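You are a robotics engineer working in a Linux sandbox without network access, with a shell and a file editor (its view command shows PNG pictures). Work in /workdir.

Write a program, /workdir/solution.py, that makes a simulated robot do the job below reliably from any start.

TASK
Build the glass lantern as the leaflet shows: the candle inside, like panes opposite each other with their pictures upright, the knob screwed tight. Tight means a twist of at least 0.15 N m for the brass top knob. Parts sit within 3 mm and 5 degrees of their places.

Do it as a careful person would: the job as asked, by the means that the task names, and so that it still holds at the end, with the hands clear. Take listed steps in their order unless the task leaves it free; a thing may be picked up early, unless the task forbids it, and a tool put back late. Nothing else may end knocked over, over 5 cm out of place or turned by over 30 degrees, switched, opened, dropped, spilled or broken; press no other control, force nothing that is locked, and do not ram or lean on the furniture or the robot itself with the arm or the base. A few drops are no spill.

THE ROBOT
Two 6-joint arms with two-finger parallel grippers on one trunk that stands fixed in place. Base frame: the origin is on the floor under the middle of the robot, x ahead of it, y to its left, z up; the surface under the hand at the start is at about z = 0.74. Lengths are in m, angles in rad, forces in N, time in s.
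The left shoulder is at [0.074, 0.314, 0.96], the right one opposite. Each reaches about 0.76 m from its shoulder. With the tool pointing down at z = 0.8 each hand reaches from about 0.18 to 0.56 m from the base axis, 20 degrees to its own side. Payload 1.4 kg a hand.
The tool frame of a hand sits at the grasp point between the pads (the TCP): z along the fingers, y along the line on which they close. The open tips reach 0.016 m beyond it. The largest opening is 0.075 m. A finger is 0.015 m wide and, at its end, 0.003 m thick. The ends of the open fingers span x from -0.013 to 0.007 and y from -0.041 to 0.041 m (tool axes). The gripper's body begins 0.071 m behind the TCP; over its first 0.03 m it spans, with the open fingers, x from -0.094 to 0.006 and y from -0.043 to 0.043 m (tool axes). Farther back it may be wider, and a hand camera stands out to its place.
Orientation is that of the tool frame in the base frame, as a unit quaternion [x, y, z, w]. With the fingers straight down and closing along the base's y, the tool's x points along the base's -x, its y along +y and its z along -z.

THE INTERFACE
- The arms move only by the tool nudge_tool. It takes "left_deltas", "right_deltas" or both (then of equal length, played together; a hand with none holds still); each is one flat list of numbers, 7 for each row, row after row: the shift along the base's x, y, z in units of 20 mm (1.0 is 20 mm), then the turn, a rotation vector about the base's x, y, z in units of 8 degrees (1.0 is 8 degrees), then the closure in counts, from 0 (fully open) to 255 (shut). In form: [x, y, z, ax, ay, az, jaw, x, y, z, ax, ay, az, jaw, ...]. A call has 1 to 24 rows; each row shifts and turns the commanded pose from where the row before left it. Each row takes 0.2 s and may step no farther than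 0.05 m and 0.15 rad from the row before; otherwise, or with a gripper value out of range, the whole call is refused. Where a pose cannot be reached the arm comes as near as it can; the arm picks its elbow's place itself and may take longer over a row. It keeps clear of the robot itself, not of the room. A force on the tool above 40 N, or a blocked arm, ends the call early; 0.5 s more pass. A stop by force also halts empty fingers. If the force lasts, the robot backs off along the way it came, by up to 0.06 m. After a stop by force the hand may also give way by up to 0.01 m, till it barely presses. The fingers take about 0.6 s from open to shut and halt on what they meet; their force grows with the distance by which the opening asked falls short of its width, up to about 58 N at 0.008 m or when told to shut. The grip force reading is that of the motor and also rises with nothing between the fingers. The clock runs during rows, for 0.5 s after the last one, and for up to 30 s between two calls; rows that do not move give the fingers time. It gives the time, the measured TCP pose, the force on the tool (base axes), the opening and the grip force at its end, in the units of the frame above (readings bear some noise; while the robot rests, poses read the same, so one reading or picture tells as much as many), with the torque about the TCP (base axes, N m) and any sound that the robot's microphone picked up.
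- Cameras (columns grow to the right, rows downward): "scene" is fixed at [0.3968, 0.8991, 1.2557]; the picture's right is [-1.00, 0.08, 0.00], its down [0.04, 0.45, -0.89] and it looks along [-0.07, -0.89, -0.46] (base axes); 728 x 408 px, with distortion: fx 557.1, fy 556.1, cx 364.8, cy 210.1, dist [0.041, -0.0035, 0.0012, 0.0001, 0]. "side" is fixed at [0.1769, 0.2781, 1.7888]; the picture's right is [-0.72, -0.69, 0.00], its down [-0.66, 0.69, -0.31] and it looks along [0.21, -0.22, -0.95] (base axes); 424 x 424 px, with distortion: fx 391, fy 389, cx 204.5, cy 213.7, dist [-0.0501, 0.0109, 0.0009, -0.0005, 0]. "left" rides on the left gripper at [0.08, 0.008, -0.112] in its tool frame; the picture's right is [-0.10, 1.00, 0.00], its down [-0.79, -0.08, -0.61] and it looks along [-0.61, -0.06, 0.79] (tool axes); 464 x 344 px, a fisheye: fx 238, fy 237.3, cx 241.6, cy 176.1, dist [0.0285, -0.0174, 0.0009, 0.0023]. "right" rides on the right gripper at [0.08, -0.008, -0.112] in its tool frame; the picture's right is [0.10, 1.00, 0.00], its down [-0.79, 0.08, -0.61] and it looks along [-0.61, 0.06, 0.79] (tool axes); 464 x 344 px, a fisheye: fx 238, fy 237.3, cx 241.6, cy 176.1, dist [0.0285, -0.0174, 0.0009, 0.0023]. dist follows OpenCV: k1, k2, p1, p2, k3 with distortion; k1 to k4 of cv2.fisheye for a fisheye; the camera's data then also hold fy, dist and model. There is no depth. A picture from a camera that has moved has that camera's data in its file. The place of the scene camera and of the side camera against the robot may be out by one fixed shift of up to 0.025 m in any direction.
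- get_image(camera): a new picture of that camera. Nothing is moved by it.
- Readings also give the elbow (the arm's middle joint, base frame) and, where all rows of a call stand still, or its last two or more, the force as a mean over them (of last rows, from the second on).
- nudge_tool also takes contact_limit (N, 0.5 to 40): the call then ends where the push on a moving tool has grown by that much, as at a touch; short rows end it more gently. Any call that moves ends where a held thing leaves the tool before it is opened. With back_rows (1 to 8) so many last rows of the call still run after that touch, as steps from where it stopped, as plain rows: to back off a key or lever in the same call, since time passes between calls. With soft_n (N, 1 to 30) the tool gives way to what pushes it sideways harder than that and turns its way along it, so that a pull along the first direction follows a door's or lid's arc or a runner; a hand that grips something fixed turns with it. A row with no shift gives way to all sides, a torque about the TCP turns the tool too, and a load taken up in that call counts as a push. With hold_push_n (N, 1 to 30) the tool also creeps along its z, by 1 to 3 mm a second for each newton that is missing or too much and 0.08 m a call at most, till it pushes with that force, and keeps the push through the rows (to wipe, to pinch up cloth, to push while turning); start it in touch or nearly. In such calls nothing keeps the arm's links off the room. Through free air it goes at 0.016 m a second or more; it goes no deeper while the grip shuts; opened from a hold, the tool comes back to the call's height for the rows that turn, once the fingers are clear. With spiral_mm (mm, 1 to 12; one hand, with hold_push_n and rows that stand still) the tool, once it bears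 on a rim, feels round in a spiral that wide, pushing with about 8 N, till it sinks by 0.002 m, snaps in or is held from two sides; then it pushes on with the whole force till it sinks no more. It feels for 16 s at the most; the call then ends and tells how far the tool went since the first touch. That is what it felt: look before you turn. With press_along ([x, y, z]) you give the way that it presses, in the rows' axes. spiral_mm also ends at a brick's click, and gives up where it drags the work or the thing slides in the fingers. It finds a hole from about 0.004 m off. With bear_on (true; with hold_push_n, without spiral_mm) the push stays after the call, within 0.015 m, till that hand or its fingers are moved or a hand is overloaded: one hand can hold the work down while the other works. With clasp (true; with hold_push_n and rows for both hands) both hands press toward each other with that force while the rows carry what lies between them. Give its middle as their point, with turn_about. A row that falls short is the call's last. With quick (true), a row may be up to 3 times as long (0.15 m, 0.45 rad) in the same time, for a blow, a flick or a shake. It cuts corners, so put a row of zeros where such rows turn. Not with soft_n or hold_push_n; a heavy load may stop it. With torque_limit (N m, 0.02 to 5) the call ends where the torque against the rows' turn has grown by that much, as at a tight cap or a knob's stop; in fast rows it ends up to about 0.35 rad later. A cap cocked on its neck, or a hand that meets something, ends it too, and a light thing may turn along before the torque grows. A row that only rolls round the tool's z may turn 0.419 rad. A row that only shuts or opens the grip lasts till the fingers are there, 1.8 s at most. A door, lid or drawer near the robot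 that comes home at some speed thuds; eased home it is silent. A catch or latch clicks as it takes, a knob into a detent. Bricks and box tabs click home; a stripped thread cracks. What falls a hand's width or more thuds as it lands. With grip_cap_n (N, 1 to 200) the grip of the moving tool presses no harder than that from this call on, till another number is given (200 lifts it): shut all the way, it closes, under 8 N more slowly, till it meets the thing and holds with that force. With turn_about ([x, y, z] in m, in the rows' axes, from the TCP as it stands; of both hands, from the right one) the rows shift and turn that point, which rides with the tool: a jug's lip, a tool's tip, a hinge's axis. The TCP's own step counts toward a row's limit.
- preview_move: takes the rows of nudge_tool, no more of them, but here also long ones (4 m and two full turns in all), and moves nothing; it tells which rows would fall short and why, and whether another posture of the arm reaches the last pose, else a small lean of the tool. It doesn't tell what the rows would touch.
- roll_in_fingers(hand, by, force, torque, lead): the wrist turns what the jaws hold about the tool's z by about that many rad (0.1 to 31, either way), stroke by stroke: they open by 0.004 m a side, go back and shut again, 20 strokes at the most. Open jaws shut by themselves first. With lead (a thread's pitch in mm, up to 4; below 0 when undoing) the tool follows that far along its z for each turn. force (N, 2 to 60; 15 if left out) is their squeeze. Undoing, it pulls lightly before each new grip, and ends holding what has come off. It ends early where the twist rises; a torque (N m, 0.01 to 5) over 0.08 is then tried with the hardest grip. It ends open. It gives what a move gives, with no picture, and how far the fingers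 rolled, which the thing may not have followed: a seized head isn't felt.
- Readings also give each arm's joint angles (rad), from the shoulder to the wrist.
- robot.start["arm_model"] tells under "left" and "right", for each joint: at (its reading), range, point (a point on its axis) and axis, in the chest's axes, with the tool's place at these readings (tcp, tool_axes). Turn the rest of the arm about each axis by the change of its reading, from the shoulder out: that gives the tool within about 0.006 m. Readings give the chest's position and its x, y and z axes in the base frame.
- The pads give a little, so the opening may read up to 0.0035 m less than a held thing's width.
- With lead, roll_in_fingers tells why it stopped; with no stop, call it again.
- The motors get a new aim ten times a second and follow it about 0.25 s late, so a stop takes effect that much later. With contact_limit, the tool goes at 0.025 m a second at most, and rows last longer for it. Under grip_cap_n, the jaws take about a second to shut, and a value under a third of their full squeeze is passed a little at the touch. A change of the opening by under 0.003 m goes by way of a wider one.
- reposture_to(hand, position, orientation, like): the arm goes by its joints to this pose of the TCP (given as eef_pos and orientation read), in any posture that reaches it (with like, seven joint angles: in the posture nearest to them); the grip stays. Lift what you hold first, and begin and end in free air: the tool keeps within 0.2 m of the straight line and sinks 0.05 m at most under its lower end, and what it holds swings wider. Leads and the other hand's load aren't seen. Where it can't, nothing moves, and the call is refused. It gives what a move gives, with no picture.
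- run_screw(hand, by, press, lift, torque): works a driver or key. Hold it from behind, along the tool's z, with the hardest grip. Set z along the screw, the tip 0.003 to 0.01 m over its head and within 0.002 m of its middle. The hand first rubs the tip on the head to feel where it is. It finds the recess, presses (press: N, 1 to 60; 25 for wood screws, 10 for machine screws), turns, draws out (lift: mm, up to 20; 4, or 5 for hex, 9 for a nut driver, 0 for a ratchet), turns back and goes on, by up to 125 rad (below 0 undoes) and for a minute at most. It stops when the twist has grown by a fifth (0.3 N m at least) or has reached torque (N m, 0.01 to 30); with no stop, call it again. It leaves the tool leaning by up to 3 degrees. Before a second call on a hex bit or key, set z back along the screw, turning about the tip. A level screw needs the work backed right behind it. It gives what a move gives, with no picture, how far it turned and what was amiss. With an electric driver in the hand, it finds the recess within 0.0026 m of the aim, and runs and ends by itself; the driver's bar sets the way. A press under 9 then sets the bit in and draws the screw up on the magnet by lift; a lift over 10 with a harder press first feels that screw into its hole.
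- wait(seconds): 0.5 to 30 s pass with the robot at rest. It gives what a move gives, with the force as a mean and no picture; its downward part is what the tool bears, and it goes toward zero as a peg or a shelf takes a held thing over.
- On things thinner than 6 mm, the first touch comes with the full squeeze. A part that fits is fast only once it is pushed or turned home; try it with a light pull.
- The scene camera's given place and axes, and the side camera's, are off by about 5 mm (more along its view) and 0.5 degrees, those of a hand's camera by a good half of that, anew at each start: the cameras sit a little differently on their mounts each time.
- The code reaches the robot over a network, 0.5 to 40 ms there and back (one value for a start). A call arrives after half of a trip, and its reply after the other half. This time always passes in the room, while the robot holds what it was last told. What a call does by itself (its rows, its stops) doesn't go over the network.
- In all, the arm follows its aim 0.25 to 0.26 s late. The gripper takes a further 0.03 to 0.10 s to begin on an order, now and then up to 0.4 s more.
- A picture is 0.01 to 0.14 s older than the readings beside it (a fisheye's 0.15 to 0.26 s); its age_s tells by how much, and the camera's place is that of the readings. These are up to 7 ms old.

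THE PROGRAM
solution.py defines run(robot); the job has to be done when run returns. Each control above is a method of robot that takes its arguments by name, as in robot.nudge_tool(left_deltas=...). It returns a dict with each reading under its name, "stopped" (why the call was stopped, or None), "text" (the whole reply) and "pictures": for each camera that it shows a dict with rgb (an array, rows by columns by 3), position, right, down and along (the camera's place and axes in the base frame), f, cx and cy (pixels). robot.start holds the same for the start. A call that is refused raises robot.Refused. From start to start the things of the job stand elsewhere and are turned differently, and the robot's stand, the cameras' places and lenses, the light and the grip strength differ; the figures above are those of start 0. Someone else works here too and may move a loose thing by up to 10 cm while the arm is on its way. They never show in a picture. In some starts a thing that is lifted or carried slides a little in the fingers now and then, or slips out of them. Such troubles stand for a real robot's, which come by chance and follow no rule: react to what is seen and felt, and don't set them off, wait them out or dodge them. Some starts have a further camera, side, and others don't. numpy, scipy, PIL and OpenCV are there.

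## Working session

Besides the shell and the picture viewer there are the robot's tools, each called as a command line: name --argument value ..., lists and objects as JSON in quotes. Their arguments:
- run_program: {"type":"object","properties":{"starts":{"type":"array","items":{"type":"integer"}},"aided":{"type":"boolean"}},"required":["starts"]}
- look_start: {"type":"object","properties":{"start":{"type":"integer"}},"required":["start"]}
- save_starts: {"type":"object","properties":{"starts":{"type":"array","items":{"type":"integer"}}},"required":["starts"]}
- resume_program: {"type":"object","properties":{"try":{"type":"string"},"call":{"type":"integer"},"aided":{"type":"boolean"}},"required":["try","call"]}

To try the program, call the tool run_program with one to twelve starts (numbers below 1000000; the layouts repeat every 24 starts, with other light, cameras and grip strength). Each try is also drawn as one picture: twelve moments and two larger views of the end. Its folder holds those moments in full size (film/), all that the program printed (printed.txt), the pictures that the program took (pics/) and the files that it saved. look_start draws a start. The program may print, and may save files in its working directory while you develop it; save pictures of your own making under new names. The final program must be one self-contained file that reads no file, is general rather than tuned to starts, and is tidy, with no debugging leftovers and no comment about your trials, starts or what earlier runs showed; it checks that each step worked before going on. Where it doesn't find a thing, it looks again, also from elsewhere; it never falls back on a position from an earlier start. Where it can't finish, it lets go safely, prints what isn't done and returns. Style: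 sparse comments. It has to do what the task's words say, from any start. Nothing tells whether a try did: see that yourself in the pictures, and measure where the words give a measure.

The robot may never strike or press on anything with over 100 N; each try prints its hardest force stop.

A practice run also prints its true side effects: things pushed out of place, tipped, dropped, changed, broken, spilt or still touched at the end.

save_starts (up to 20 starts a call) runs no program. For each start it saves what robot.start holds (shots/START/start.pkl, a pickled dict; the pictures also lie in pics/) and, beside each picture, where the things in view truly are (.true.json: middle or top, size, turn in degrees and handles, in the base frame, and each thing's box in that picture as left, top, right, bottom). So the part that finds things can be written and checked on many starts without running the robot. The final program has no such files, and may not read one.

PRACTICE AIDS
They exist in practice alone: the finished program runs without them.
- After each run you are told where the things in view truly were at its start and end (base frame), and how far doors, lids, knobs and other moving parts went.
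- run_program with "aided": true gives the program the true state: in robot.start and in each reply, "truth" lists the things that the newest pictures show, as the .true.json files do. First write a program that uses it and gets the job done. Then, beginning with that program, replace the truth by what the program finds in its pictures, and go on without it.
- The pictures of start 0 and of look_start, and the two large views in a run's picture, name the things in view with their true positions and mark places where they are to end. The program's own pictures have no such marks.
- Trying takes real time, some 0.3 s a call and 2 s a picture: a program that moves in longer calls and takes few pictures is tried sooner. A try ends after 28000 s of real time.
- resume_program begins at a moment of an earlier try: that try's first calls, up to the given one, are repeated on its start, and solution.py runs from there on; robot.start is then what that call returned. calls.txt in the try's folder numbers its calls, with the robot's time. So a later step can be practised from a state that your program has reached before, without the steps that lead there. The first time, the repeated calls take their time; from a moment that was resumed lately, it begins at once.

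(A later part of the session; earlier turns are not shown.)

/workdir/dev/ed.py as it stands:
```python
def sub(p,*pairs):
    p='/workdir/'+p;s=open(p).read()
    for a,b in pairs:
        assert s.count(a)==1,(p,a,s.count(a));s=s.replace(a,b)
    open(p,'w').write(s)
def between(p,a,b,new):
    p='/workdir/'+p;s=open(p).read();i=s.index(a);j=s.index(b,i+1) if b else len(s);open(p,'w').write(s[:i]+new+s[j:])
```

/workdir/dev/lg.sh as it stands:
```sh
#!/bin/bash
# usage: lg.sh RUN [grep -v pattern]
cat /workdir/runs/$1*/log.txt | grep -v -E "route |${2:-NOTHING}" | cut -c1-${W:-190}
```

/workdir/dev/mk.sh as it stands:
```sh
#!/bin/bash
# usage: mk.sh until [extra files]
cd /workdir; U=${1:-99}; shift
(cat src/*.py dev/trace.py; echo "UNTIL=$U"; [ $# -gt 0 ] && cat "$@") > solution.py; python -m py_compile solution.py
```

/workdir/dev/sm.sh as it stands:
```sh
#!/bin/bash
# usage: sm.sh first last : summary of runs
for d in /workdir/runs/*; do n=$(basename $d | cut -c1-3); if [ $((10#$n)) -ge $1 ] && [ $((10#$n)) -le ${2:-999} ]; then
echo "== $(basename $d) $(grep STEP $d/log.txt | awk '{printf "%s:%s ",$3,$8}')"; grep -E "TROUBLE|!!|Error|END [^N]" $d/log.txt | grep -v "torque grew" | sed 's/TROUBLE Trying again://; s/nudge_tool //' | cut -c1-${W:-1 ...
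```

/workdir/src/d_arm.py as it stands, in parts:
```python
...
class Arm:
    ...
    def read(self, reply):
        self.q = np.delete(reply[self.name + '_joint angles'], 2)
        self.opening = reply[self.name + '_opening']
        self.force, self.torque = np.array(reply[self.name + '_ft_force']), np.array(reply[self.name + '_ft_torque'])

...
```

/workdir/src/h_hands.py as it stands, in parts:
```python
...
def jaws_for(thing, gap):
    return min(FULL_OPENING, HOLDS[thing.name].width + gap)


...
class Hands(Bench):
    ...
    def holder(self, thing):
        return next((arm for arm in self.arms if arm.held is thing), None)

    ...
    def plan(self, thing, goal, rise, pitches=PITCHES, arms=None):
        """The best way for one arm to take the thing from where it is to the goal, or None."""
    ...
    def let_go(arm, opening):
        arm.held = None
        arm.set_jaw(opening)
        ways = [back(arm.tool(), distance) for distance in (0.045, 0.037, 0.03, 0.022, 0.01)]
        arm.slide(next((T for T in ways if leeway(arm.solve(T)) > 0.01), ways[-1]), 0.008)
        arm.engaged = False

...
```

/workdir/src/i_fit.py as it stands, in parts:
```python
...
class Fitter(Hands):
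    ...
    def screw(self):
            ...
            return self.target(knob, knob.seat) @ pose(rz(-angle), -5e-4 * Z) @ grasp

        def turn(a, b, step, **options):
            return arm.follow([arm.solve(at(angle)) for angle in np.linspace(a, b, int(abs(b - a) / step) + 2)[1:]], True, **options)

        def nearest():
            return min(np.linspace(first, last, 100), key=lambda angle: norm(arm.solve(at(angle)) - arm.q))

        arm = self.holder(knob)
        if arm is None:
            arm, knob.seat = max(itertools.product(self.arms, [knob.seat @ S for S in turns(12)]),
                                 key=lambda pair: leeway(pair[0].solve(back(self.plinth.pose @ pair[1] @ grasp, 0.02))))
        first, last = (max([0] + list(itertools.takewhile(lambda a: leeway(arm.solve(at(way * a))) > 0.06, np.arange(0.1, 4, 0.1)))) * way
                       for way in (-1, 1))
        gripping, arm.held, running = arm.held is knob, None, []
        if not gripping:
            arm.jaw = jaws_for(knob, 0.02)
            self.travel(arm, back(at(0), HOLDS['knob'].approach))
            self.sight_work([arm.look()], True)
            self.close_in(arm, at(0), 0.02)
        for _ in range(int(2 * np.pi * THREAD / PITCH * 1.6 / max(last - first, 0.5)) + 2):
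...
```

```bash
cd /workdir && cat > /tmp/e.py <<'EOF'
exec(open('/workdir/dev/ed.py').read())
sub('src/i_fit.py',
('''        arm = self.holder(knob)
        if arm is None:
''','''        arm = self.holder(knob)
        if arm and not np.allclose(arm.plan.grasp, grasp):  # a slanted hand cannot turn it
            self.let_go(arm, jaws_for(knob, 0.014))
        if not self.holder(knob):
'''))
EOF
python /tmp/e.py; dev/mk.sh 99; grep -n "def screw" -A32 src/i_fit.py | head -50
```

```text
235:    def screw(self):
236-        """Runs the knob down its thread stroke by stroke and tightens it."""
237-        knob, grasp = self.knob, grasps(self.knob, 0)[0]
238-
239-        def at(angle):
240-            return self.target(knob, knob.seat) @ pose(rz(-angle), -5e-4 * Z) @ grasp
241-
242-        def turn(a, b, step, **options):
243-            return arm.follow([arm.solve(at(angle)) for angle in np.linspace(a, b, int(abs(b - a) / step) + 2)[1:]], True, **options)
244-
245-        def nearest():
246-            return min(np.linspace(first, last, 100), key=lambda angle: norm(arm.solve(at(angle)) - arm.q))
247-
248-        arm = self.holder(knob)
249-        if arm and not np.allclose(arm.plan.grasp, grasp):  # a slanted hand cannot turn it
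250-            self.let_go(arm, jaws_for(knob, 0.014))
251-        if not self.holder(knob):
252-            arm, knob.seat = max(itertools.product(self.arms, [knob.seat @ S for S in turns(12)]),
253-                                 key=lambda pair: leeway(pair[0].solve(back(self.plinth.pose @ pair[1] @ grasp, 0.02))))
254-        first, last = (max([0] + list(itertools.takewhile(lambda a: leeway(arm.solve(at(way * a))) > 0.06, np.arange(0.1, 4, 0.1)))) * way
255-                       for way in (-1, 1))
256-        gripping, arm.held, running = arm.held is knob, None, []
257-        if not gripping:
258-            arm.jaw = jaws_for(knob, 0.02)
259-            self.travel(arm, back(at(0), HOLDS['knob'].approach))
260-            self.sight_work([arm.look()], True)
261-            self.close_in(arm, at(0), 0.02)
262-        for _ in range(int(2 * np.pi * THREAD / PITCH * 1.6 / max(last - first, 0.5)) + 2):
263-            free = not gripping or turn(nearest(), last, 0.08, rest=0, torque_limit=0.12)
264-            running += [arm.torque[2]] * (free and gripping)
265-            arm.set_jaw(jaws_for(knob, 0.014))
266-            turn(nearest(), first, 0.14)
267-            arm.settle(at(first))
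```

run_program --starts '[120,123,130,132,133,134,136,137,138,141,142,143]'

```text
start 120: the program ran to its end; ended at 1286 s after 748 calls; force stops 0; side effects: none; picture: runs/046_start120/film.png
truly, at the start (base frame, m): lantern plinth middle [0.543, 0.082, 0.753], turned 158.0 degrees; grooved post middle [0.347, 0.305, 0.818], turned -93.0 degrees; grooved post middle [0.411, 0.302, 0.818], turned -93.0 degrees; grooved post middle [0.475, 0.299, 0.818], turned -93.0 degrees; grooved post middle [0.539, 0.296, 0.818], turned -93.0 degrees; sand dollar pane middle [0.42, 0.422, 0.805], turned -93.0 degrees; starfish pane middle [0.356, 0.425, 0.805], turned -93.0 degrees; starfish pane middle [0.483, 0.419, 0.805], turned -93.0 degrees; sand dollar pane middle [0.547, 0.416, 0.805], turned -93.0 degrees; brass candle cup middle [0.399, 0.103, 0.752], turned 119.0 degrees; stub candle middle [0.553, -0.298, 0.77], turned -100.0 degrees; lantern roof middle [0.515, -0.147, 0.781], turned 126.0 degrees; copper cowl middle [0.484, -0.372, 0.755], turned 166.0 degrees; brass top knob middle [0.393, -0.071, 0.754], turned 88.0 degrees; pane board middle [0.447, 0.38, 0.749], turned -93.0 degrees; roof board middle [0.448, -0.23, 0.746], turned -90.0 degrees
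truly, at the end (base frame, m): lantern plinth middle [0.352, 0.105, 0.753], turned -151.0 degrees; grooved post middle [0.372, 0.173, 0.826], turned -151.0 degrees; grooved post middle [0.284, 0.124, 0.826], turned -151.0 degrees; grooved post middle [0.333, 0.037, 0.826], turned -151.0 degrees; grooved post middle [0.42, 0.086, 0.826], turned -151.0 degrees; sand dollar pane middle [0.329, 0.149, 0.825], turned -152.0 degrees; starfish pane middle [0.396, 0.129, 0.825], turned 119.0 degrees; starfish pane middle [0.308, 0.081, 0.825], turned 118.0 degrees; sand dollar pane middle [0.376, 0.061, 0.825], turned -152.0 degrees; brass candle cup middle [0.352, 0.106, 0.766], turned 118.0 degrees; stub candle middle [0.353, 0.104, 0.776], turned -56.0 degrees; lantern roof middle [0.352, 0.105, 0.915], turned 119.0 degrees; copper cowl middle [0.352, 0.105, 0.926], turned -60.0 degrees; brass top knob middle [0.352, 0.105, 0.948], turned -103.0 degrees; pane board middle [0.447, 0.38, 0.749], turned -93.0 degrees; roof board middle [0.448, -0.23, 0.746], turned -90.0 degrees
ended

start 123: the program ran to its end; ended at 1221 s after 710 calls; force stops 0; side effects: none; picture: runs/046_start123/film.png
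truly, at the start (base frame, m): lantern plinth middle [0.365, 0.042, 0.753], turned -20.0 degrees; grooved post middle [0.352, 0.24, 0.818], turned -90.0 degrees; grooved post middle [0.416, 0.24, 0.818], turned -90.0 degrees; grooved post middle [0.48, 0.24, 0.818], turned -90.0 degrees; grooved post middle [0.544, 0.24, 0.818], turned -90.0 degrees; sand dollar pane middle [0.419, 0.36, 0.805], turned -90.0 degrees; starfish pane middle [0.355, 0.36, 0.805], turned -90.0 degrees; starfish pane middle [0.483, 0.36, 0.805], turned -90.0 degrees; sand dollar pane middle [0.547, 0.36, 0.805], turned -90.0 degrees; brass candle cup middle [0.364, -0.354, 0.764], turned 54.0 degrees; stub candle middle [0.54, -0.083, 0.758], turned -46.0 degrees; lantern roof middle [0.565, -0.201, 0.781], turned 95.0 degrees; copper cowl middle [0.356, -0.098, 0.748], turned -69.0 degrees; brass top knob middle [0.646, -0.287, 0.754], turned 133.0 degrees; pane board middle [0.448, 0.32, 0.749], turned -90.0 degrees; roof board middle [0.448, -0.28, 0.746], turned -90.0 degrees
truly, at the end (base frame, m): lantern plinth middle [0.326, 0.074, 0.753], turned -75.0 degrees; grooved post middle [0.362, 0.134, 0.826], turned -166.0 degrees; grooved post middle [0.265, 0.11, 0.826], turned -166.0 degrees; grooved post middle [0.29, 0.013, 0.826], turned -166.0 degrees; grooved post middle [0.387, 0.038, 0.826], turned -166.0 degrees; sand dollar pane middle [0.315, 0.122, 0.825], turned -166.0 degrees; starfish pane middle [0.375, 0.085, 0.825], turned 104.0 degrees; starfish pane middle [0.277, 0.062, 0.825], turned 104.0 degrees; sand dollar pane middle [0.338, 0.025, 0.825], turned -166.0 degrees; brass candle cup middle [0.327, 0.074, 0.766], turned 128.0 degrees; stub candle middle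 [0.327, 0.074, 0.776], turned 89.0 degrees; lantern roof middle [0.326, 0.074, 0.915], turned 104.0 degrees; copper cowl middle [0.325, 0.074, 0.926], turned 21.0 degrees; brass top knob middle [0.326, 0.074, 0.948], turned -85.0 degrees; pane board middle [0.448, 0.32, 0.749], turned -90.0 degrees; roof board middle [0.448, -0.28, 0.746], turned -90.0 degrees
ended

start 130: the program ran to its end; ended at 1384 s after 841 calls; force stops 0; side effects: none; picture: runs/046_start130/film.png
truly, at the start (base frame, m): lantern plinth middle [0.493, 0.101, 0.753], turned 147.0 degrees; grooved post middle [0.352, 0.29, 0.818], turned -90.0 degrees; grooved post middle [0.416, 0.29, 0.818], turned -90.0 degrees; grooved post middle [0.48, 0.29, 0.818], turned -90.0 degrees; grooved post middle [0.544, 0.29, 0.818], turned -90.0 degrees; sand dollar pane middle [0.419, 0.41, 0.805], turned -90.0 degrees; starfish pane middle [0.355, 0.41, 0.805], turned -90.0 degrees; starfish pane middle [0.483, 0.41, 0.805], turned -90.0 degrees; sand dollar pane middle [0.547, 0.41, 0.805], turned -90.0 degrees; brass candle cup middle [0.471, -0.302, 0.764], turned -23.0 degrees; stub candle middle [0.334, -0.027, 0.758], turned -13.0 degrees; lantern roof middle [0.508, -0.097, 0.78], turned 73.0 degrees; copper cowl middle [0.386, -0.354, 0.759], turned -95.0 degrees; brass top knob middle [0.601, -0.284, 0.754], turned 67.0 degrees; roof board middle [0.448, -0.23, 0.746], turned -90.0 degrees; pane board middle [0.448, 0.37, 0.749], turned -90.0 degrees
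truly, at the end (base frame, m): lantern plinth middle [0.355, 0.118, 0.753], turned 120.0 degrees; grooved post middle [0.374, 0.186, 0.826], turned -151.0 degrees; grooved post middle [0.287, 0.137, 0.826], turned -151.0 degrees; grooved post middle [0.336, 0.05, 0.826], turned -151.0 degrees; grooved post middle [0.423, 0.099, 0.826], turned -151.0 degrees; sand dollar pane middle [0.331, 0.162, 0.825], turned -151.0 degrees; starfish pane middle [0.399, 0.142, 0.825], turned 119.0 degrees; starfish pane middle [0.311, 0.094, 0.825], turned 119.0 degrees; sand dollar pane middle [0.379, 0.074, 0.825], turned -151.0 degrees; brass candle cup middle [0.356, 0.118, 0.766], turned 126.0 degrees; stub candle middle [0.356, 0.118, 0.776], turned 17.0 degrees; lantern roof middle [0.355, 0.118, 0.915], turned 29.0 degrees; copper cowl middle [0.356, 0.118, 0.926], turned 57.0 degrees; brass top knob middle [0.355, 0.118, 0.948], turned 89.0 degrees; pane board middle [0.448, 0.37, 0.749], turned -90.0 degrees; roof board middle [0.448, -0.23, 0.746], turned -90.0 degrees
Trying again: the knob keeps moving.
ended

start 132: the program ran to its end; ended at 1253 s after 704 calls; force stops 0; side effects: none; picture: runs/046_start132/film.png
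truly, at the start (base frame, m): lantern plinth middle [0.443, -0.008, 0.753], turned -136.0 degrees; grooved post middle [0.302, 0.187, 0.818], turned -90.0 degrees; grooved post middle [0.366, 0.187, 0.818], turned -90.0 degrees; grooved post middle [0.43, 0.188, 0.818], turned -90.0 degrees; grooved post middle [0.494, 0.188, 0.818], turned -90.0 degrees; sand dollar pane middle [0.368, 0.307, 0.805], turned -90.0 degrees; starfish pane middle [0.304, 0.307, 0.805], turned -90.0 degrees; starfish pane middle [0.432, 0.308, 0.805], turned -90.0 degrees; sand dollar pane middle [0.496, 0.308, 0.805], turned -90.0 degrees; brass candle cup middle [0.286, -0.436, 0.764], turned -66.0 degrees; stub candle middle [0.419, -0.497, 0.758], turned 81.0 degrees; lantern roof middle [0.433, -0.232, 0.781], turned 161.0 degrees; copper cowl middle [0.268, -0.339, 0.76], turned -100.0 degrees; brass top knob middle [0.475, -0.404, 0.766], turned 143.0 degrees; pane board middle [0.397, 0.267, 0.749], turned -90.0 degrees; roof board middle [0.396, -0.324, 0.746], turned -88.0 degrees
truly, at the end (base frame, m): lantern plinth middle [0.326, 0.045, 0.753], turned -165.0 degrees; grooved post middle [0.362, 0.106, 0.826], turned -75.0 degrees; grooved post middle [0.265, 0.081, 0.826], turned -166.0 degrees; grooved post middle [0.29, -0.016, 0.826], turned -166.0 degrees; grooved post middle [0.387, 0.009, 0.826], turned 14.0 degrees; sand dollar pane middle [0.314, 0.094, 0.825], turned -166.0 degrees; starfish pane middle [0.375, 0.057, 0.825], turned 104.0 degrees; starfish pane middle [0.278, 0.033, 0.825], turned 104.0 degrees; sand dollar pane middle [0.339, -0.003, 0.825], turned -166.0 degrees; brass candle cup middle [0.327, 0.045, 0.766], turned 8.0 degrees; stub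 candle middle [0.326, 0.044, 0.776], turned 156.0 degrees; lantern roof middle [0.326, 0.045, 0.915], turned -166.0 degrees; copper cowl middle [0.327, 0.046, 0.926], turned 33.0 degrees; brass top knob middle [0.326, 0.045, 0.948], turned -64.0 degrees; roof board middle [0.396, -0.324, 0.746], turned -88.0 degrees; pane board middle [0.397, 0.267, 0.749], turned -90.0 degrees
ended

start 133: the program ran to its end; ended at 1528 s after 966 calls; force stops 0; side effects: none; picture: runs/046_start133/film.png
truly, at the start (base frame, m): lantern plinth middle [0.511, -0.003, 0.753], turned 32.0 degrees; grooved post middle [0.402, 0.19, 0.818], turned -90.0 degrees; grooved post middle [0.466, 0.19, 0.818], turned -90.0 degrees; grooved post middle [0.53, 0.19, 0.818], turned -90.0 degrees; grooved post middle [0.594, 0.19, 0.818], turned -90.0 degrees; sand dollar pane middle [0.469, 0.31, 0.805], turned -90.0 degrees; starfish pane middle [0.405, 0.31, 0.805], turned -90.0 degrees; starfish pane middle [0.533, 0.31, 0.805], turned -90.0 degrees; sand dollar pane middle [0.597, 0.31, 0.805], turned -90.0 degrees; brass candle cup middle [0.347, -0.11, 0.752], turned 173.0 degrees; stub candle middle [0.509, -0.286, 0.77], turned 28.0 degrees; lantern roof middle [0.626, -0.425, 0.781], turned 16.0 degrees; copper cowl middle [0.536, -0.169, 0.748], turned 167.0 degrees; brass top knob middle [0.354, -0.184, 0.754], turned 155.0 degrees; roof board middle [0.498, -0.33, 0.746], turned -90.0 degrees; pane board middle [0.498, 0.27, 0.749], turned -90.0 degrees
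truly, at the end (base frame, m): lantern plinth middle [0.386, 0.031, 0.753], turned 105.0 degrees; grooved post middle [0.422, 0.092, 0.826], turned -76.0 degrees; grooved post middle [0.325, 0.067, 0.826], turned -166.0 degrees; grooved post middle [0.349, -0.03, 0.826], turned -166.0 degrees; grooved post middle [0.446, -0.005, 0.826], turned -166.0 degrees; sand dollar pane middle [0.434, 0.043, 0.825], turned 104.0 degrees; starfish pane middle [0.374, 0.08, 0.825], turned -166.0 degrees; starfish pane middle [0.398, -0.017, 0.825], turned -166.0 degrees; sand dollar pane middle [0.337, 0.019, 0.825], turned 104.0 degrees; brass candle cup middle [0.386, 0.032, 0.766], turned -142.0 degrees; stub candle middle [0.386, 0.031, 0.776], turned 58.0 degrees; lantern roof middle [0.386, 0.031, 0.915], turned 14.0 degrees; copper cowl middle [0.386, 0.032, 0.926], turned 151.0 degrees; brass top knob middle [0.386, 0.031, 0.948], turned -20.0 degrees; roof board middle [0.498, -0.33, 0.746], turned -90.0 degrees; pane board middle [0.494, 0.27, 0.749], turned -90.0 degrees
ended

start 134: the program ran to its end; ended at 1278 s after 729 calls; force stops 0; side effects: none; picture: runs/046_start134/film.png
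truly, at the start (base frame, m): lantern plinth middle [0.409, 0.011, 0.753], turned 71.0 degrees; grooved post middle [0.352, 0.29, 0.818], turned -90.0 degrees; grooved post middle [0.416, 0.29, 0.818], turned -90.0 degrees; grooved post middle [0.48, 0.29, 0.818], turned -90.0 degrees; grooved post middle [0.544, 0.29, 0.818], turned -90.0 degrees; sand dollar pane middle [0.419, 0.41, 0.805], turned -90.0 degrees; starfish pane middle [0.355, 0.41, 0.805], turned -90.0 degrees; starfish pane middle [0.483, 0.41, 0.805], turned -90.0 degrees; sand dollar pane middle [0.547, 0.41, 0.805], turned -90.0 degrees; brass candle cup middle [0.512, -0.373, 0.758], turned -178.0 degrees; stub candle middle [0.543, -0.053, 0.758], turned -34.0 degrees; lantern roof middle [0.567, -0.173, 0.781], turned 180.0 degrees; copper cowl middle [0.353, -0.16, 0.76], turned 85.0 degrees; brass top knob middle [0.429, -0.289, 0.766], turned -64.0 degrees; roof board middle [0.448, -0.23, 0.746], turned -90.0 degrees; pane board middle [0.448, 0.37, 0.749], turned -90.0 degrees
truly, at the end (base frame, m): lantern plinth middle [0.324, 0.136, 0.753], turned 120.0 degrees; grooved post middle [0.343, 0.204, 0.826], turned -151.0 degrees; grooved post middle [0.256, 0.155, 0.826], turned -150.0 degrees; grooved post middle [0.306, 0.068, 0.826], turned -60.0 degrees; grooved post middle [0.393, 0.117, 0.826], turned -150.0 degrees; sand dollar pane middle [0.3, 0.18, 0.825], turned -151.0 degrees; starfish pane middle [0.368, 0.16, 0.825], turned 119.0 degrees; starfish pane middle [0.281, 0.112, 0.825], turned 119.0 degrees; sand dollar pane middle [0.349, 0.092, 0.825], turned -151.0 degrees; brass candle cup middle [0.324, 0.135, 0.766], turned -135.0 degrees; stub candle middle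 [0.324, 0.134, 0.776], turned -4.0 degrees; lantern roof middle [0.324, 0.136, 0.915], turned -151.0 degrees; copper cowl middle [0.323, 0.136, 0.926], turned 112.0 degrees; brass top knob middle [0.324, 0.136, 0.948], turned -134.0 degrees; pane board middle [0.448, 0.37, 0.749], turned -90.0 degrees; roof board middle [0.448, -0.23, 0.746], turned -90.0 degrees
ended

start 136: the program ran to its end; ended at 1397 s after 823 calls; force stops 0; side effects: none; picture: runs/046_start136/film.png
truly, at the start (base frame, m): lantern plinth middle [0.432, -0.046, 0.753], turned -65.0 degrees; grooved post middle [0.306, 0.124, 0.818], turned -85.0 degrees; grooved post middle [0.369, 0.13, 0.818], turned -85.0 degrees; grooved post middle [0.433, 0.135, 0.818], turned -85.0 degrees; grooved post middle [0.497, 0.14, 0.818], turned -85.0 degrees; sand dollar pane middle [0.362, 0.249, 0.805], turned -85.0 degrees; starfish pane middle [0.299, 0.244, 0.805], turned -85.0 degrees; starfish pane middle [0.426, 0.255, 0.805], turned -85.0 degrees; sand dollar pane middle [0.49, 0.26, 0.805], turned -85.0 degrees; brass candle cup middle [0.312, -0.538, 0.752], turned -3.0 degrees; stub candle middle [0.24, -0.429, 0.758], turned -26.0 degrees; lantern roof middle [0.424, -0.293, 0.781], turned 117.0 degrees; copper cowl middle [0.555, -0.467, 0.755], turned 83.0 degrees; brass top knob middle [0.299, -0.243, 0.754], turned 111.0 degrees; roof board middle [0.398, -0.38, 0.746], turned -90.0 degrees; pane board middle [0.394, 0.212, 0.749], turned -85.0 degrees
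truly, at the end (base frame, m): lantern plinth middle [0.336, -0.031, 0.753], turned -90.0 degrees; grooved post middle [0.386, 0.018, 0.826], turned -90.0 degrees; grooved post middle [0.286, 0.019, 0.826], turned 180.0 degrees; grooved post middle [0.286, -0.081, 0.826], turned -180.0 degrees; grooved post middle [0.386, -0.082, 0.826], turned 180.0 degrees; sand dollar pane middle [0.337, 0.019, 0.825], turned -1.0 degrees; starfish pane middle [0.386, -0.032, 0.825], turned -91.0 degrees; starfish pane middle [0.286, -0.03, 0.825], turned -91.0 degrees; sand dollar pane middle [0.335, -0.081, 0.825], turned -1.0 degrees; brass candle cup middle [0.336, -0.031, 0.766], turned 86.0 degrees; stub candle middle [0.337, -0.031, 0.776], turned 49.0 degrees; lantern roof middle [0.336, -0.031, 0.915], turned 90.0 degrees; copper cowl middle [0.337, -0.031, 0.926], turned 130.0 degrees; brass top knob middle [0.336, -0.031, 0.948], turned -79.0 degrees; roof board middle [0.398, -0.38, 0.746], turned -90.0 degrees; pane board middle [0.394, 0.212, 0.749], turned -85.0 degrees
Trying again: the pane is not where it was.
ended

start 137: the program ran to its end; ended at 1198 s after 724 calls; force stops 0; side effects: none; picture: runs/046_start137/film.png
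truly, at the start (base frame, m): lantern plinth middle [0.537, 0.053, 0.753], turned 57.0 degrees; grooved post middle [0.352, 0.29, 0.818], turned -90.0 degrees; grooved post middle [0.416, 0.29, 0.818], turned -90.0 degrees; grooved post middle [0.48, 0.29, 0.818], turned -90.0 degrees; grooved post middle [0.544, 0.29, 0.818], turned -90.0 degrees; sand dollar pane middle [0.419, 0.41, 0.805], turned -90.0 degrees; starfish pane middle [0.355, 0.41, 0.805], turned -90.0 degrees; starfish pane middle [0.483, 0.41, 0.805], turned -90.0 degrees; sand dollar pane middle [0.547, 0.41, 0.805], turned -90.0 degrees; brass candle cup middle [0.328, -0.22, 0.764], turned 42.0 degrees; stub candle middle [0.531, -0.369, 0.764], turned -155.0 degrees; lantern roof middle [0.494, -0.215, 0.781], turned 76.0 degrees; copper cowl middle [0.287, -0.044, 0.748], turned 103.0 degrees; brass top knob middle [0.36, -0.049, 0.754], turned -105.0 degrees; pane board middle [0.448, 0.37, 0.749], turned -90.0 degrees; roof board middle [0.435, -0.232, 0.746], turned -89.0 degrees
truly, at the end (base frame, m): lantern plinth middle [0.326, 0.104, 0.753], turned 105.0 degrees; grooved post middle [0.361, 0.165, 0.826], turned -76.0 degrees; grooved post middle [0.265, 0.14, 0.826], turned -166.0 degrees; grooved post middle [0.29, 0.043, 0.826], turned -166.0 degrees; grooved post middle [0.387, 0.068, 0.826], turned -165.0 degrees; sand dollar pane middle [0.314, 0.153, 0.825], turned -166.0 degrees; starfish pane middle [0.374, 0.116, 0.825], turned 104.0 degrees; starfish pane middle [0.277, 0.092, 0.825], turned 104.0 degrees; sand dollar pane middle [0.338, 0.055, 0.825], turned -166.0 degrees; stub candle middle [0.325, 0.103, 0.776], turned 77.0 degrees; lantern roof middle [0.326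, 0.104, 0.915], turned 104.0 degrees; copper cowl middle [0.325, 0.104, 0.926], turned 88.0 degrees; brass top knob middle [0.326, 0.104, 0.948], turned -39.0 degrees; pane board middle [0.448, 0.37, 0.749], turned -90.0 degrees; roof board middle [0.435, -0.232, 0.746], turned -89.0 degrees
ended

start 138: the program ran to its end; ended at 1253 s after 724 calls; force stops 0; side effects: none; picture: runs/046_start138/film.png
truly, at the start (base frame, m): lantern plinth middle [0.399, 0.142, 0.753], turned 56.0 degrees; grooved post middle [0.347, 0.322, 0.818], turned -93.0 degrees; grooved post middle [0.411, 0.319, 0.818], turned -93.0 degrees; grooved post middle [0.475, 0.316, 0.818], turned -93.0 degrees; grooved post middle [0.539, 0.313, 0.818], turned -93.0 degrees; sand dollar pane middle [0.42, 0.439, 0.805], turned -93.0 degrees; starfish pane middle [0.356, 0.442, 0.805], turned -93.0 degrees; starfish pane middle [0.484, 0.436, 0.805], turned -93.0 degrees; sand dollar pane middle [0.548, 0.433, 0.805], turned -93.0 degrees; brass candle cup middle [0.351, -0.262, 0.764], turned 105.0 degrees; stub candle middle [0.276, -0.194, 0.758], turned -1.0 degrees; lantern roof middle [0.51, -0.149, 0.781], turned 93.0 degrees; copper cowl middle [0.476, -0.319, 0.76], turned 150.0 degrees; brass top knob middle [0.606, -0.328, 0.754], turned 171.0 degrees; roof board middle [0.448, -0.23, 0.746], turned -90.0 degrees; pane board middle [0.447, 0.398, 0.749], turned -93.0 degrees
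truly, at the end (base frame, m): lantern plinth middle [0.339, 0.121, 0.753], turned 30.0 degrees; grooved post middle [0.358, 0.189, 0.826], turned -151.0 degrees; grooved post middle [0.271, 0.14, 0.826], turned -151.0 degrees; grooved post middle [0.32, 0.053, 0.826], turned -150.0 degrees; grooved post middle [0.407, 0.102, 0.826], turned -151.0 degrees; sand dollar pane middle [0.315, 0.165, 0.825], turned -151.0 degrees; starfish pane middle [0.383, 0.145, 0.825], turned 119.0 degrees; starfish pane middle [0.295, 0.097, 0.825], turned 118.0 degrees; sand dollar pane middle [0.363, 0.077, 0.825], turned -151.0 degrees; brass candle cup middle [0.339, 0.121, 0.766], turned 75.0 degrees; lantern roof middle [0.339, 0.121, 0.915], turned 119.0 degrees; copper cowl middle [0.34, 0.122, 0.926], turned -151.0 degrees; brass top knob middle [0.339, 0.121, 0.948], turned 145.0 degrees; pane board middle [0.447, 0.398, 0.749], turned -93.0 degrees; roof board middle [0.448, -0.23, 0.746], turned -90.0 degrees
ended

start 141: the program ran to its end; ended at 1158 s after 669 calls; force stops 0; side effects: none; picture: runs/046_start141/film.png
truly, at the start (base frame, m): lantern plinth middle [0.362, 0.021, 0.753], turned -79.0 degrees; grooved post middle [0.352, 0.19, 0.818], turned -90.0 degrees; grooved post middle [0.416, 0.19, 0.818], turned -90.0 degrees; grooved post middle [0.48, 0.19, 0.818], turned -90.0 degrees; grooved post middle [0.544, 0.19, 0.818], turned -90.0 degrees; sand dollar pane middle [0.419, 0.31, 0.805], turned -90.0 degrees; starfish pane middle [0.355, 0.31, 0.805], turned -90.0 degrees; starfish pane middle [0.483, 0.31, 0.805], turned -90.0 degrees; sand dollar pane middle [0.547, 0.31, 0.805], turned -90.0 degrees; brass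 candle cup middle [0.55, -0.054, 0.752], turned -15.0 degrees; stub candle middle [0.357, -0.378, 0.77], turned -173.0 degrees; lantern roof middle [0.5, -0.292, 0.781], turned -93.0 degrees; copper cowl middle [0.429, -0.477, 0.748], turned 14.0 degrees; brass top knob middle [0.331, -0.243, 0.766], turned -130.0 degrees; pane board middle [0.448, 0.27, 0.749], turned -90.0 degrees; roof board middle [0.448, -0.329, 0.746], turned -93.0 degrees
truly, at the end (base frame, m): lantern plinth middle [0.326, 0.06, 0.753], turned -105.0 degrees; grooved post middle [0.387, 0.095, 0.826], turned -106.0 degrees; grooved post middle [0.291, 0.122, 0.826], turned -106.0 degrees; grooved post middle [0.264, 0.026, 0.826], turned -106.0 degrees; grooved post middle [0.36, -0.001, 0.826], turned -106.0 degrees; sand dollar pane middle [0.34, 0.108, 0.825], turned 164.0 degrees; starfish pane middle [0.278, 0.075, 0.825], turned 74.0 degrees; starfish pane middle [0.374, 0.047, 0.825], turned 74.0 degrees; sand dollar pane middle [0.311, 0.012, 0.825], turned 164.0 degrees; brass candle cup middle [0.326, 0.061, 0.766], turned 14.0 degrees; stub candle middle [0.325, 0.061, 0.776], turned -98.0 degrees; lantern roof middle [0.326, 0.06, 0.915], turned -16.0 degrees; copper cowl middle [0.326, 0.06, 0.926], turned 167.0 degrees; brass top knob middle [0.326, 0.06, 0.948], turned -97.0 degrees; roof board middle [0.448, -0.329, 0.746], turned -93.0 degrees; pane board middle [0.448, 0.27, 0.749], turned -90.0 degrees
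ended

start 142: the program ran to its end; ended at 1693 s after 1086 calls; force stops 0; side effects: none; picture: runs/046_start142/film.png
truly, at the start (base frame, m): lantern plinth middle [0.437, 0.171, 0.753], turned -1.0 degrees; grooved post middle [0.398, 0.351, 0.818], turned -89.0 degrees; grooved post middle [0.462, 0.353, 0.818], turned -89.0 degrees; grooved post middle [0.526, 0.354, 0.818], turned -89.0 degrees; grooved post middle [0.59, 0.356, 0.818], turned -89.0 degrees; sand dollar pane middle [0.462, 0.473, 0.805], turned -89.0 degrees; starfish pane middle [0.398, 0.471, 0.805], turned -89.0 degrees; starfish pane middle [0.526, 0.474, 0.805], turned -89.0 degrees; sand dollar pane middle [0.59, 0.476, 0.805], turned -89.0 degrees; brass candle cup middle [0.383, -0.063, 0.764], turned 85.0 degrees; stub candle middle [0.37, 0.01, 0.758], turned -35.0 degrees; lantern roof middle [0.591, -0.07, 0.781], turned -105.0 degrees; copper cowl middle [0.5, -0.298, 0.76], turned 116.0 degrees; brass top knob middle [0.581, -0.351, 0.754], turned -131.0 degrees; roof board middle [0.498, -0.18, 0.746], turned -90.0 degrees; pane board middle [0.492, 0.433, 0.749], turned -89.0 degrees
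truly, at the end (base frame, m): lantern plinth middle [0.387, 0.074, 0.753], turned 15.0 degrees; grooved post middle [0.422, 0.135, 0.826], turned -76.0 degrees; grooved post middle [0.326, 0.11, 0.826], turned -165.0 degrees; grooved post middle [0.351, 0.013, 0.826], turned -166.0 degrees; grooved post middle [0.448, 0.038, 0.826], turned -76.0 degrees; sand dollar pane middle [0.374, 0.123, 0.825], turned -166.0 degrees; starfish pane middle [0.435, 0.087, 0.825], turned 104.0 degrees; starfish pane middle [0.338, 0.062, 0.825], turned 104.0 degrees; sand dollar pane middle [0.399, 0.026, 0.825], turned -166.0 degrees; brass candle cup middle [0.386, 0.075, 0.766], turned 25.0 degrees; stub candle middle [0.389, 0.075, 0.776], turned -109.0 degrees; lantern roof middle [0.387, 0.074, 0.915], turned -76.0 degrees; copper cowl middle [0.386, 0.075, 0.926], turned -121.0 degrees; brass top knob middle [0.387, 0.074, 0.948], turned -173.0 degrees; pane board middle [0.487, 0.432, 0.749], turned -89.0 degrees
Trying again: the candle slipped out of the fingers.
ended

start 143: the program ran to its end; ended at 1261 s after 730 calls; force stops 0; side effects: none; picture: runs/046_start143/film.png
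truly, at the start (base frame, m): lantern plinth middle [0.35, 0.022, 0.753], turned -117.0 degrees; grooved post middle [0.352, 0.24, 0.818], turned -90.0 degrees; grooved post middle [0.416, 0.24, 0.818], turned -90.0 degrees; grooved post middle [0.48, 0.24, 0.818], turned -90.0 degrees; grooved post middle [0.544, 0.24, 0.818], turned -90.0 degrees; sand dollar pane middle [0.419, 0.36, 0.805], turned -90.0 degrees; starfish pane middle [0.355, 0.36, 0.805], turned -90.0 degrees; starfish pane middle [0.483, 0.36, 0.805], turned -90.0 degrees; sand dollar pane middle [0.547, 0.36, 0.805], turned -90.0 degrees; brass candle cup middle [0.563, -0.422, 0.759], turned -93.0 degrees; stub candle middle [0.613, -0.296, 0.758], turned -159.0 degrees; lantern roof middle [0.551, -0.126, 0.777], turned -172.0 degrees; copper cowl middle [0.472, -0.263, 0.76], turned 51.0 degrees; brass top knob middle [0.408, -0.227, 0.766], turned -102.0 degrees; roof board middle [0.432, -0.274, 0.746], turned -94.0 degrees; pane board middle [0.448, 0.32, 0.749], turned -90.0 degrees
truly, at the end (base frame, m): lantern plinth middle [0.367, 0.092, 0.753], turned -150.0 degrees; grooved post middle [0.386, 0.16, 0.826], turned -151.0 degrees; grooved post middle [0.299, 0.111, 0.826], turned -151.0 degrees; grooved post middle [0.348, 0.024, 0.826], turned -151.0 degrees; grooved post middle [0.435, 0.073, 0.826], turned -150.0 degrees; sand dollar pane middle [0.343, 0.136, 0.825], turned -151.0 degrees; starfish pane middle [0.411, 0.116, 0.825], turned 119.0 degrees; starfish pane middle [0.323, 0.068, 0.825], turned 119.0 degrees; sand dollar pane middle [0.391, 0.048, 0.825], turned -151.0 degrees; brass candle cup middle [0.367, 0.092, 0.766], turned -129.0 degrees; stub candle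 middle [0.368, 0.093, 0.776], turned -114.0 degrees; lantern roof middle [0.367, 0.092, 0.915], turned -151.0 degrees; copper cowl middle [0.367, 0.092, 0.926], turned 93.0 degrees; brass top knob middle [0.367, 0.092, 0.948], turned -83.0 degrees; pane board middle [0.448, 0.32, 0.749], turned -90.0 degrees; roof board middle [0.431, -0.273, 0.746], turned -95.0 degrees
ended
```

```bash
cd /workdir; W=170 dev/lg.sh 046_start142 | awk '/STEP 2 done/{f=1} /STEP 3 done/{print; exit} f' | head -70; echo; W=170 dev/lg.sh 046_start130 | grep -B26 -A8 TROUBLE | head -50
```

```text
146 STEP 2 done; resume at call 145 clock 282 cpu 1
146  pick candle right cost 0.57 pitch -0 lean 0
148   resight candle True m0.86 f0.94 n88  0.1s
150   resight candle True m0.85 f0.95 n89  0.1s
161   !! nudge_tool stopped in row 6 (right hand): the held thing left the tool; the commanded pose is now the measured one | right joints allow a turn about the tool's z
162   !! wait None | 
162 TROUBLE Trying again: the candle slipped out of the fingers.
170   resight candle True m0.65 f0.97 n265  0.6s
174   resight candle True m0.63 f0.92 n174  0.5s
174  pick candle right cost 0.59 pitch -0 lean 0
176   resight candle True m0.78 f0.94 n89  0.1s
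178   resight candle True m0.82 f0.94 n89  0.1s
187   held candle m80 n64 g[-0.9 -0.4 41.4][0.0 -0.3 -0.0] op39.3 
187  insert candle
190   work 92 off[-2.1 -1.0 31.8][-0.3 -0.2 0.4]  m75 n64 g[-0.9 -0.4 41.4][0.0 -0.3 -0.0]
193   work 92 off[0.1 0.6 26.9][0.1 0.0 0.1]  m76 n64 g[-0.9 -0.4 41.4][0.0 -0.3 -0.0]
194     slide [1.1 1.2 14.8][0.2 -0.0 0.1] aim z 13.5 F [-0.4 -0.5 -1.2]
195   work 92 off[0.7 -0.2 14.5][0.1 0.0 0.1]  m91 n42 g[-0.5 -0.2 41.4][-0.1 -0.3 0.0]
196     slide [0.6 0.7 4.1][0.2 -0.0 0.0] aim z 2.5 F [ 0.2 -0.1 -0.4]
204   work 92 off[0.7 0.6 3.0][0.2 0.0 -0.1]  m90 n34 g[-0.5 -0.2 41.4][-0.1 -0.3 0.0]
205     slide [0.0 1.8 3.5][0.4 0.0 0.0] aim z -1.0 F [ 0.  -0.7  0.1]
206   work 92 off[0.9 1.1 3.4][0.3 0.0 -0.1]  m90 n34 g[-0.5 -0.2 41.4][-0.1 -0.3 0.0]
206  inserted [0.9 1.1 3.4][0.3 0.0 -0.1] F [ 0.  -0.7  0.1]
209   work 92 
209   misfit candle m0.57 n54 [-1.7 1.1 7.8][1.3 -3.5 -0.0] true 
216   work 89 | 87 
216   misfit candle m0.86 n108 [1.8 1.6 0.1][-0.1 -0.1 -0.0] true 
216 STEP 3 done; resume at call 215 clock 383 cpu 3

588   held cowl m61 n71 g[-8.0 -0.1 18.4][0.0 -29.9 -0.0] op55.1 
588  insert cowl
591   work 81 76 - 72 - - off[-2.9 2.8 38.0][0.2 0.9 0.7]  m57 n71 g[-8.0 -0.1 18.4][0.0 -29.9 -0.0]
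594   work 90 75 - 78 - - off[-0.5 -0.1 30.6][-0.1 -0.1 -0.3]  m53 n71 g[-8.0 -0.1 18.4][0.0 -29.9 -0.0]
595     slide [0.5 -0.7 18.6][0.4 0.2 0.1] aim z 19.0 F [-0.9  0.2 -0.8]
596   work 89 75 - 82 - - off[0.8 -0.9 18.5][0.3 0.1 -0.1]  m53 n71 g[-8.0 -0.1 18.4][0.0 -29.9 -0.0]
597     slide [0.6 -0.9 7.8][0.4 0.1 -0.1] aim z 8.0 F [ 0.1  0.8 -0.3]
598   work 90 73 - 77 - - off[0.8 -0.8 7.1][0.4 0.1 -0.2]  m58 n59 g[-8.0 -0.1 18.4][0.0 -29.9 -0.0]
599     slide [3.0 -1.0 0.1][0.3 -0.4 -0.2] aim z -5.0 F [1.4 1.1 2.7]
600   work 90 75 - 77 - - off[1.1 -0.7 -0.2][0.2 -0.5 -0.3]  m60 n56 g[-8.0 -0.1 18.4][0.0 -29.9 -0.0]
600  inserted [1.2 -0.5 -0.2][0.2 -0.5 -0.3] F [1.4 1.1 2.7]
603   work 74 75 - 76 - 37 
603   misfit cowl m0.62 n72 [0.9 -1.2 -2.0][-0.7 2.2 0.0] true 
603 STEP 13 done; resume at call 602 clock 918 cpu 2
603  pick knob right cost 0.85 pitch -0 lean 0
607   resight knob True m0.89 f0.93 n45  0.1s
607  pick knob right cost 0.87 pitch -20 lean 0
610   resight knob True m0.86 f0.90 n51  0.1s
610  pick knob right cost 0.83 pitch -0 lean 0
612   resight knob True m0.81 f0.89 n43  0.1s
615   resight knob True m0.94 f0.94 n45  0.1s
615  pick knob right cost 0.87 pitch -20 lean 0
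619   resight knob True m0.87 f0.93 n52  0.1s
619  pick knob right cost 0.83 pitch -0 lean 0
622   resight knob True m0.85 f0.90 n43  0.1s
624   resight knob True m0.94 f0.94 n45  0.1s
624 TROUBLE Trying again: the knob keeps moving.
624  pick knob right cost 0.87 pitch -20 lean 0
627   resight knob True m0.86 f0.94 n52  0.1s
629   resight knob True m0.75 f0.92 n53  0.1s
629  pick knob right cost 0.82 pitch -0 lean 0
632   resight knob True m0.77 f0.90 n42  0.1s
634   resight knob True m0.92 f0.94 n45  0.1s
634  pick knob right cost 0.87 pitch -20 lean 0
638   resight knob True m0.84 f0.91 n52  0.1s
```

```bash
cd /workdir && N=6 dev/sm.sh 46 46 | grep "^==" | cut -c1-200; W=170 dev/lg.sh 046_start136 | grep -B5 -A10 TROUBLE | head -30
```

```text
== 046_start120 0:56 1:120 2:146 3:179 4:209 5:251 6:293 7:333 8:384 9:428 10:476 11:533 12:578 13:612 14:746 
== 046_start123 0:50 1:82 2:106 3:145 4:174 5:204 6:235 7:270 8:311 9:365 10:410 11:481 12:519 13:551 14:708 
== 046_start130 0:54 1:89 2:116 3:149 4:186 5:218 6:264 7:313 8:359 9:423 10:469 11:519 12:570 13:602 14:839 
== 046_start132 0:56 1:92 2:119 3:156 4:185 5:218 6:253 7:286 8:328 9:378 10:428 11:471 12:506 13:546 14:701 
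== 046_start133 0:53 1:89 2:112 3:149 4:181 5:219 6:261 7:296 8:335 9:396 10:441 11:493 12:544 13:577 14:963 
== 046_start134 0:51 1:85 2:109 3:139 4:167 5:197 6:227 7:271 8:314 9:359 10:413 11:468 12:534 13:570 14:727 
== 046_start136 0:57 1:95 2:123 3:154 4:184 5:217 6:251 7:357 8:419 9:463 10:512 11:566 12:607 13:637 14:820 
== 046_start137 0:53 1:92 2:118 3:160 4:192 5:225 6:256 7:292 8:342 9:388 10:435 11:519 12:559 13:590 14:722 
== 046_start138 0:52 1:87 2:112 3:146 4:177 5:208 6:238 7:283 8:326 9:384 10:433 11:477 12:518 13:558 14:722 
== 046_start141 0:52 1:87 2:119 3:149 4:178 5:212 6:247 7:276 8:316 9:356 10:405 11:448 12:488 13:521 14:667 
== 046_start142 0:56 1:121 2:145 3:215 4:252 5:293 6:343 7:389 8:441 9:499 10:549 11:601 12:646 13:680 14:1083 
== 046_start143 0:52 1:85 2:149 3:180 4:210 5:242 6:282 7:312 8:354 9:399 10:443 11:493 12:540 13:568 14:728 
358   work 82 64 75 88 | 68 81 - 31 
358   misfit post m0.64 n339 [-0.5 0.6 -0.1][0.3 0.2 0.5] true 
358 STEP 7 done; resume at call 357 clock 556 cpu 13
358  pick pane left cost 1.18 pitch -30 lean 0
361   resight pane False m0.81 f0.26 n126  0.1s
361 TROUBLE Trying again: the pane is not where it was.
362   !! nudge_tool stopped in row 6 (left hand): the arm was blocked (arm near the robot's body); the commanded pose is now the measured one | left joints allow a turn a
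370   resight pane True m0.74 f0.65 n326  0.1s
374   resight pane True m0.62 f0.63 n226  0.1s
374  pick pane left cost 1.18 pitch -30 lean 0
377   resight pane True m0.81 f0.32 n126  0.1s
386  insert pane
393   work 98 - 89 75 88 | 83 75 80 88 69 off[3.8 -3.1 157.1][-0.2 0.4 -0.6]  m78 n228 g[-7.6 -0.3 102.2][-0.2 -29.9 0.1]
398   work 97 92 91 74 87 | 85 74 74 89 70 off[1.6 -0.4 136.4][0.2 -0.2 -0.2]  m77 n229 g[-7.7 -0.2 102.0][-0.2 -29.8 0.3]
402   work 97 90 89 73 85 | 84 72 76 89 68 off[1.0 -0.5 136.0][-0.1 -0.1 0.1]  m76 n230 g[-7.6 -0.2 102.0][-0.2 -29.8 0.3]
403     slide [0.4 -1.1 123.2][-0.1 -0.1 -0.1] aim z 124.0 F [ 0.9  0.  -1.1]
```

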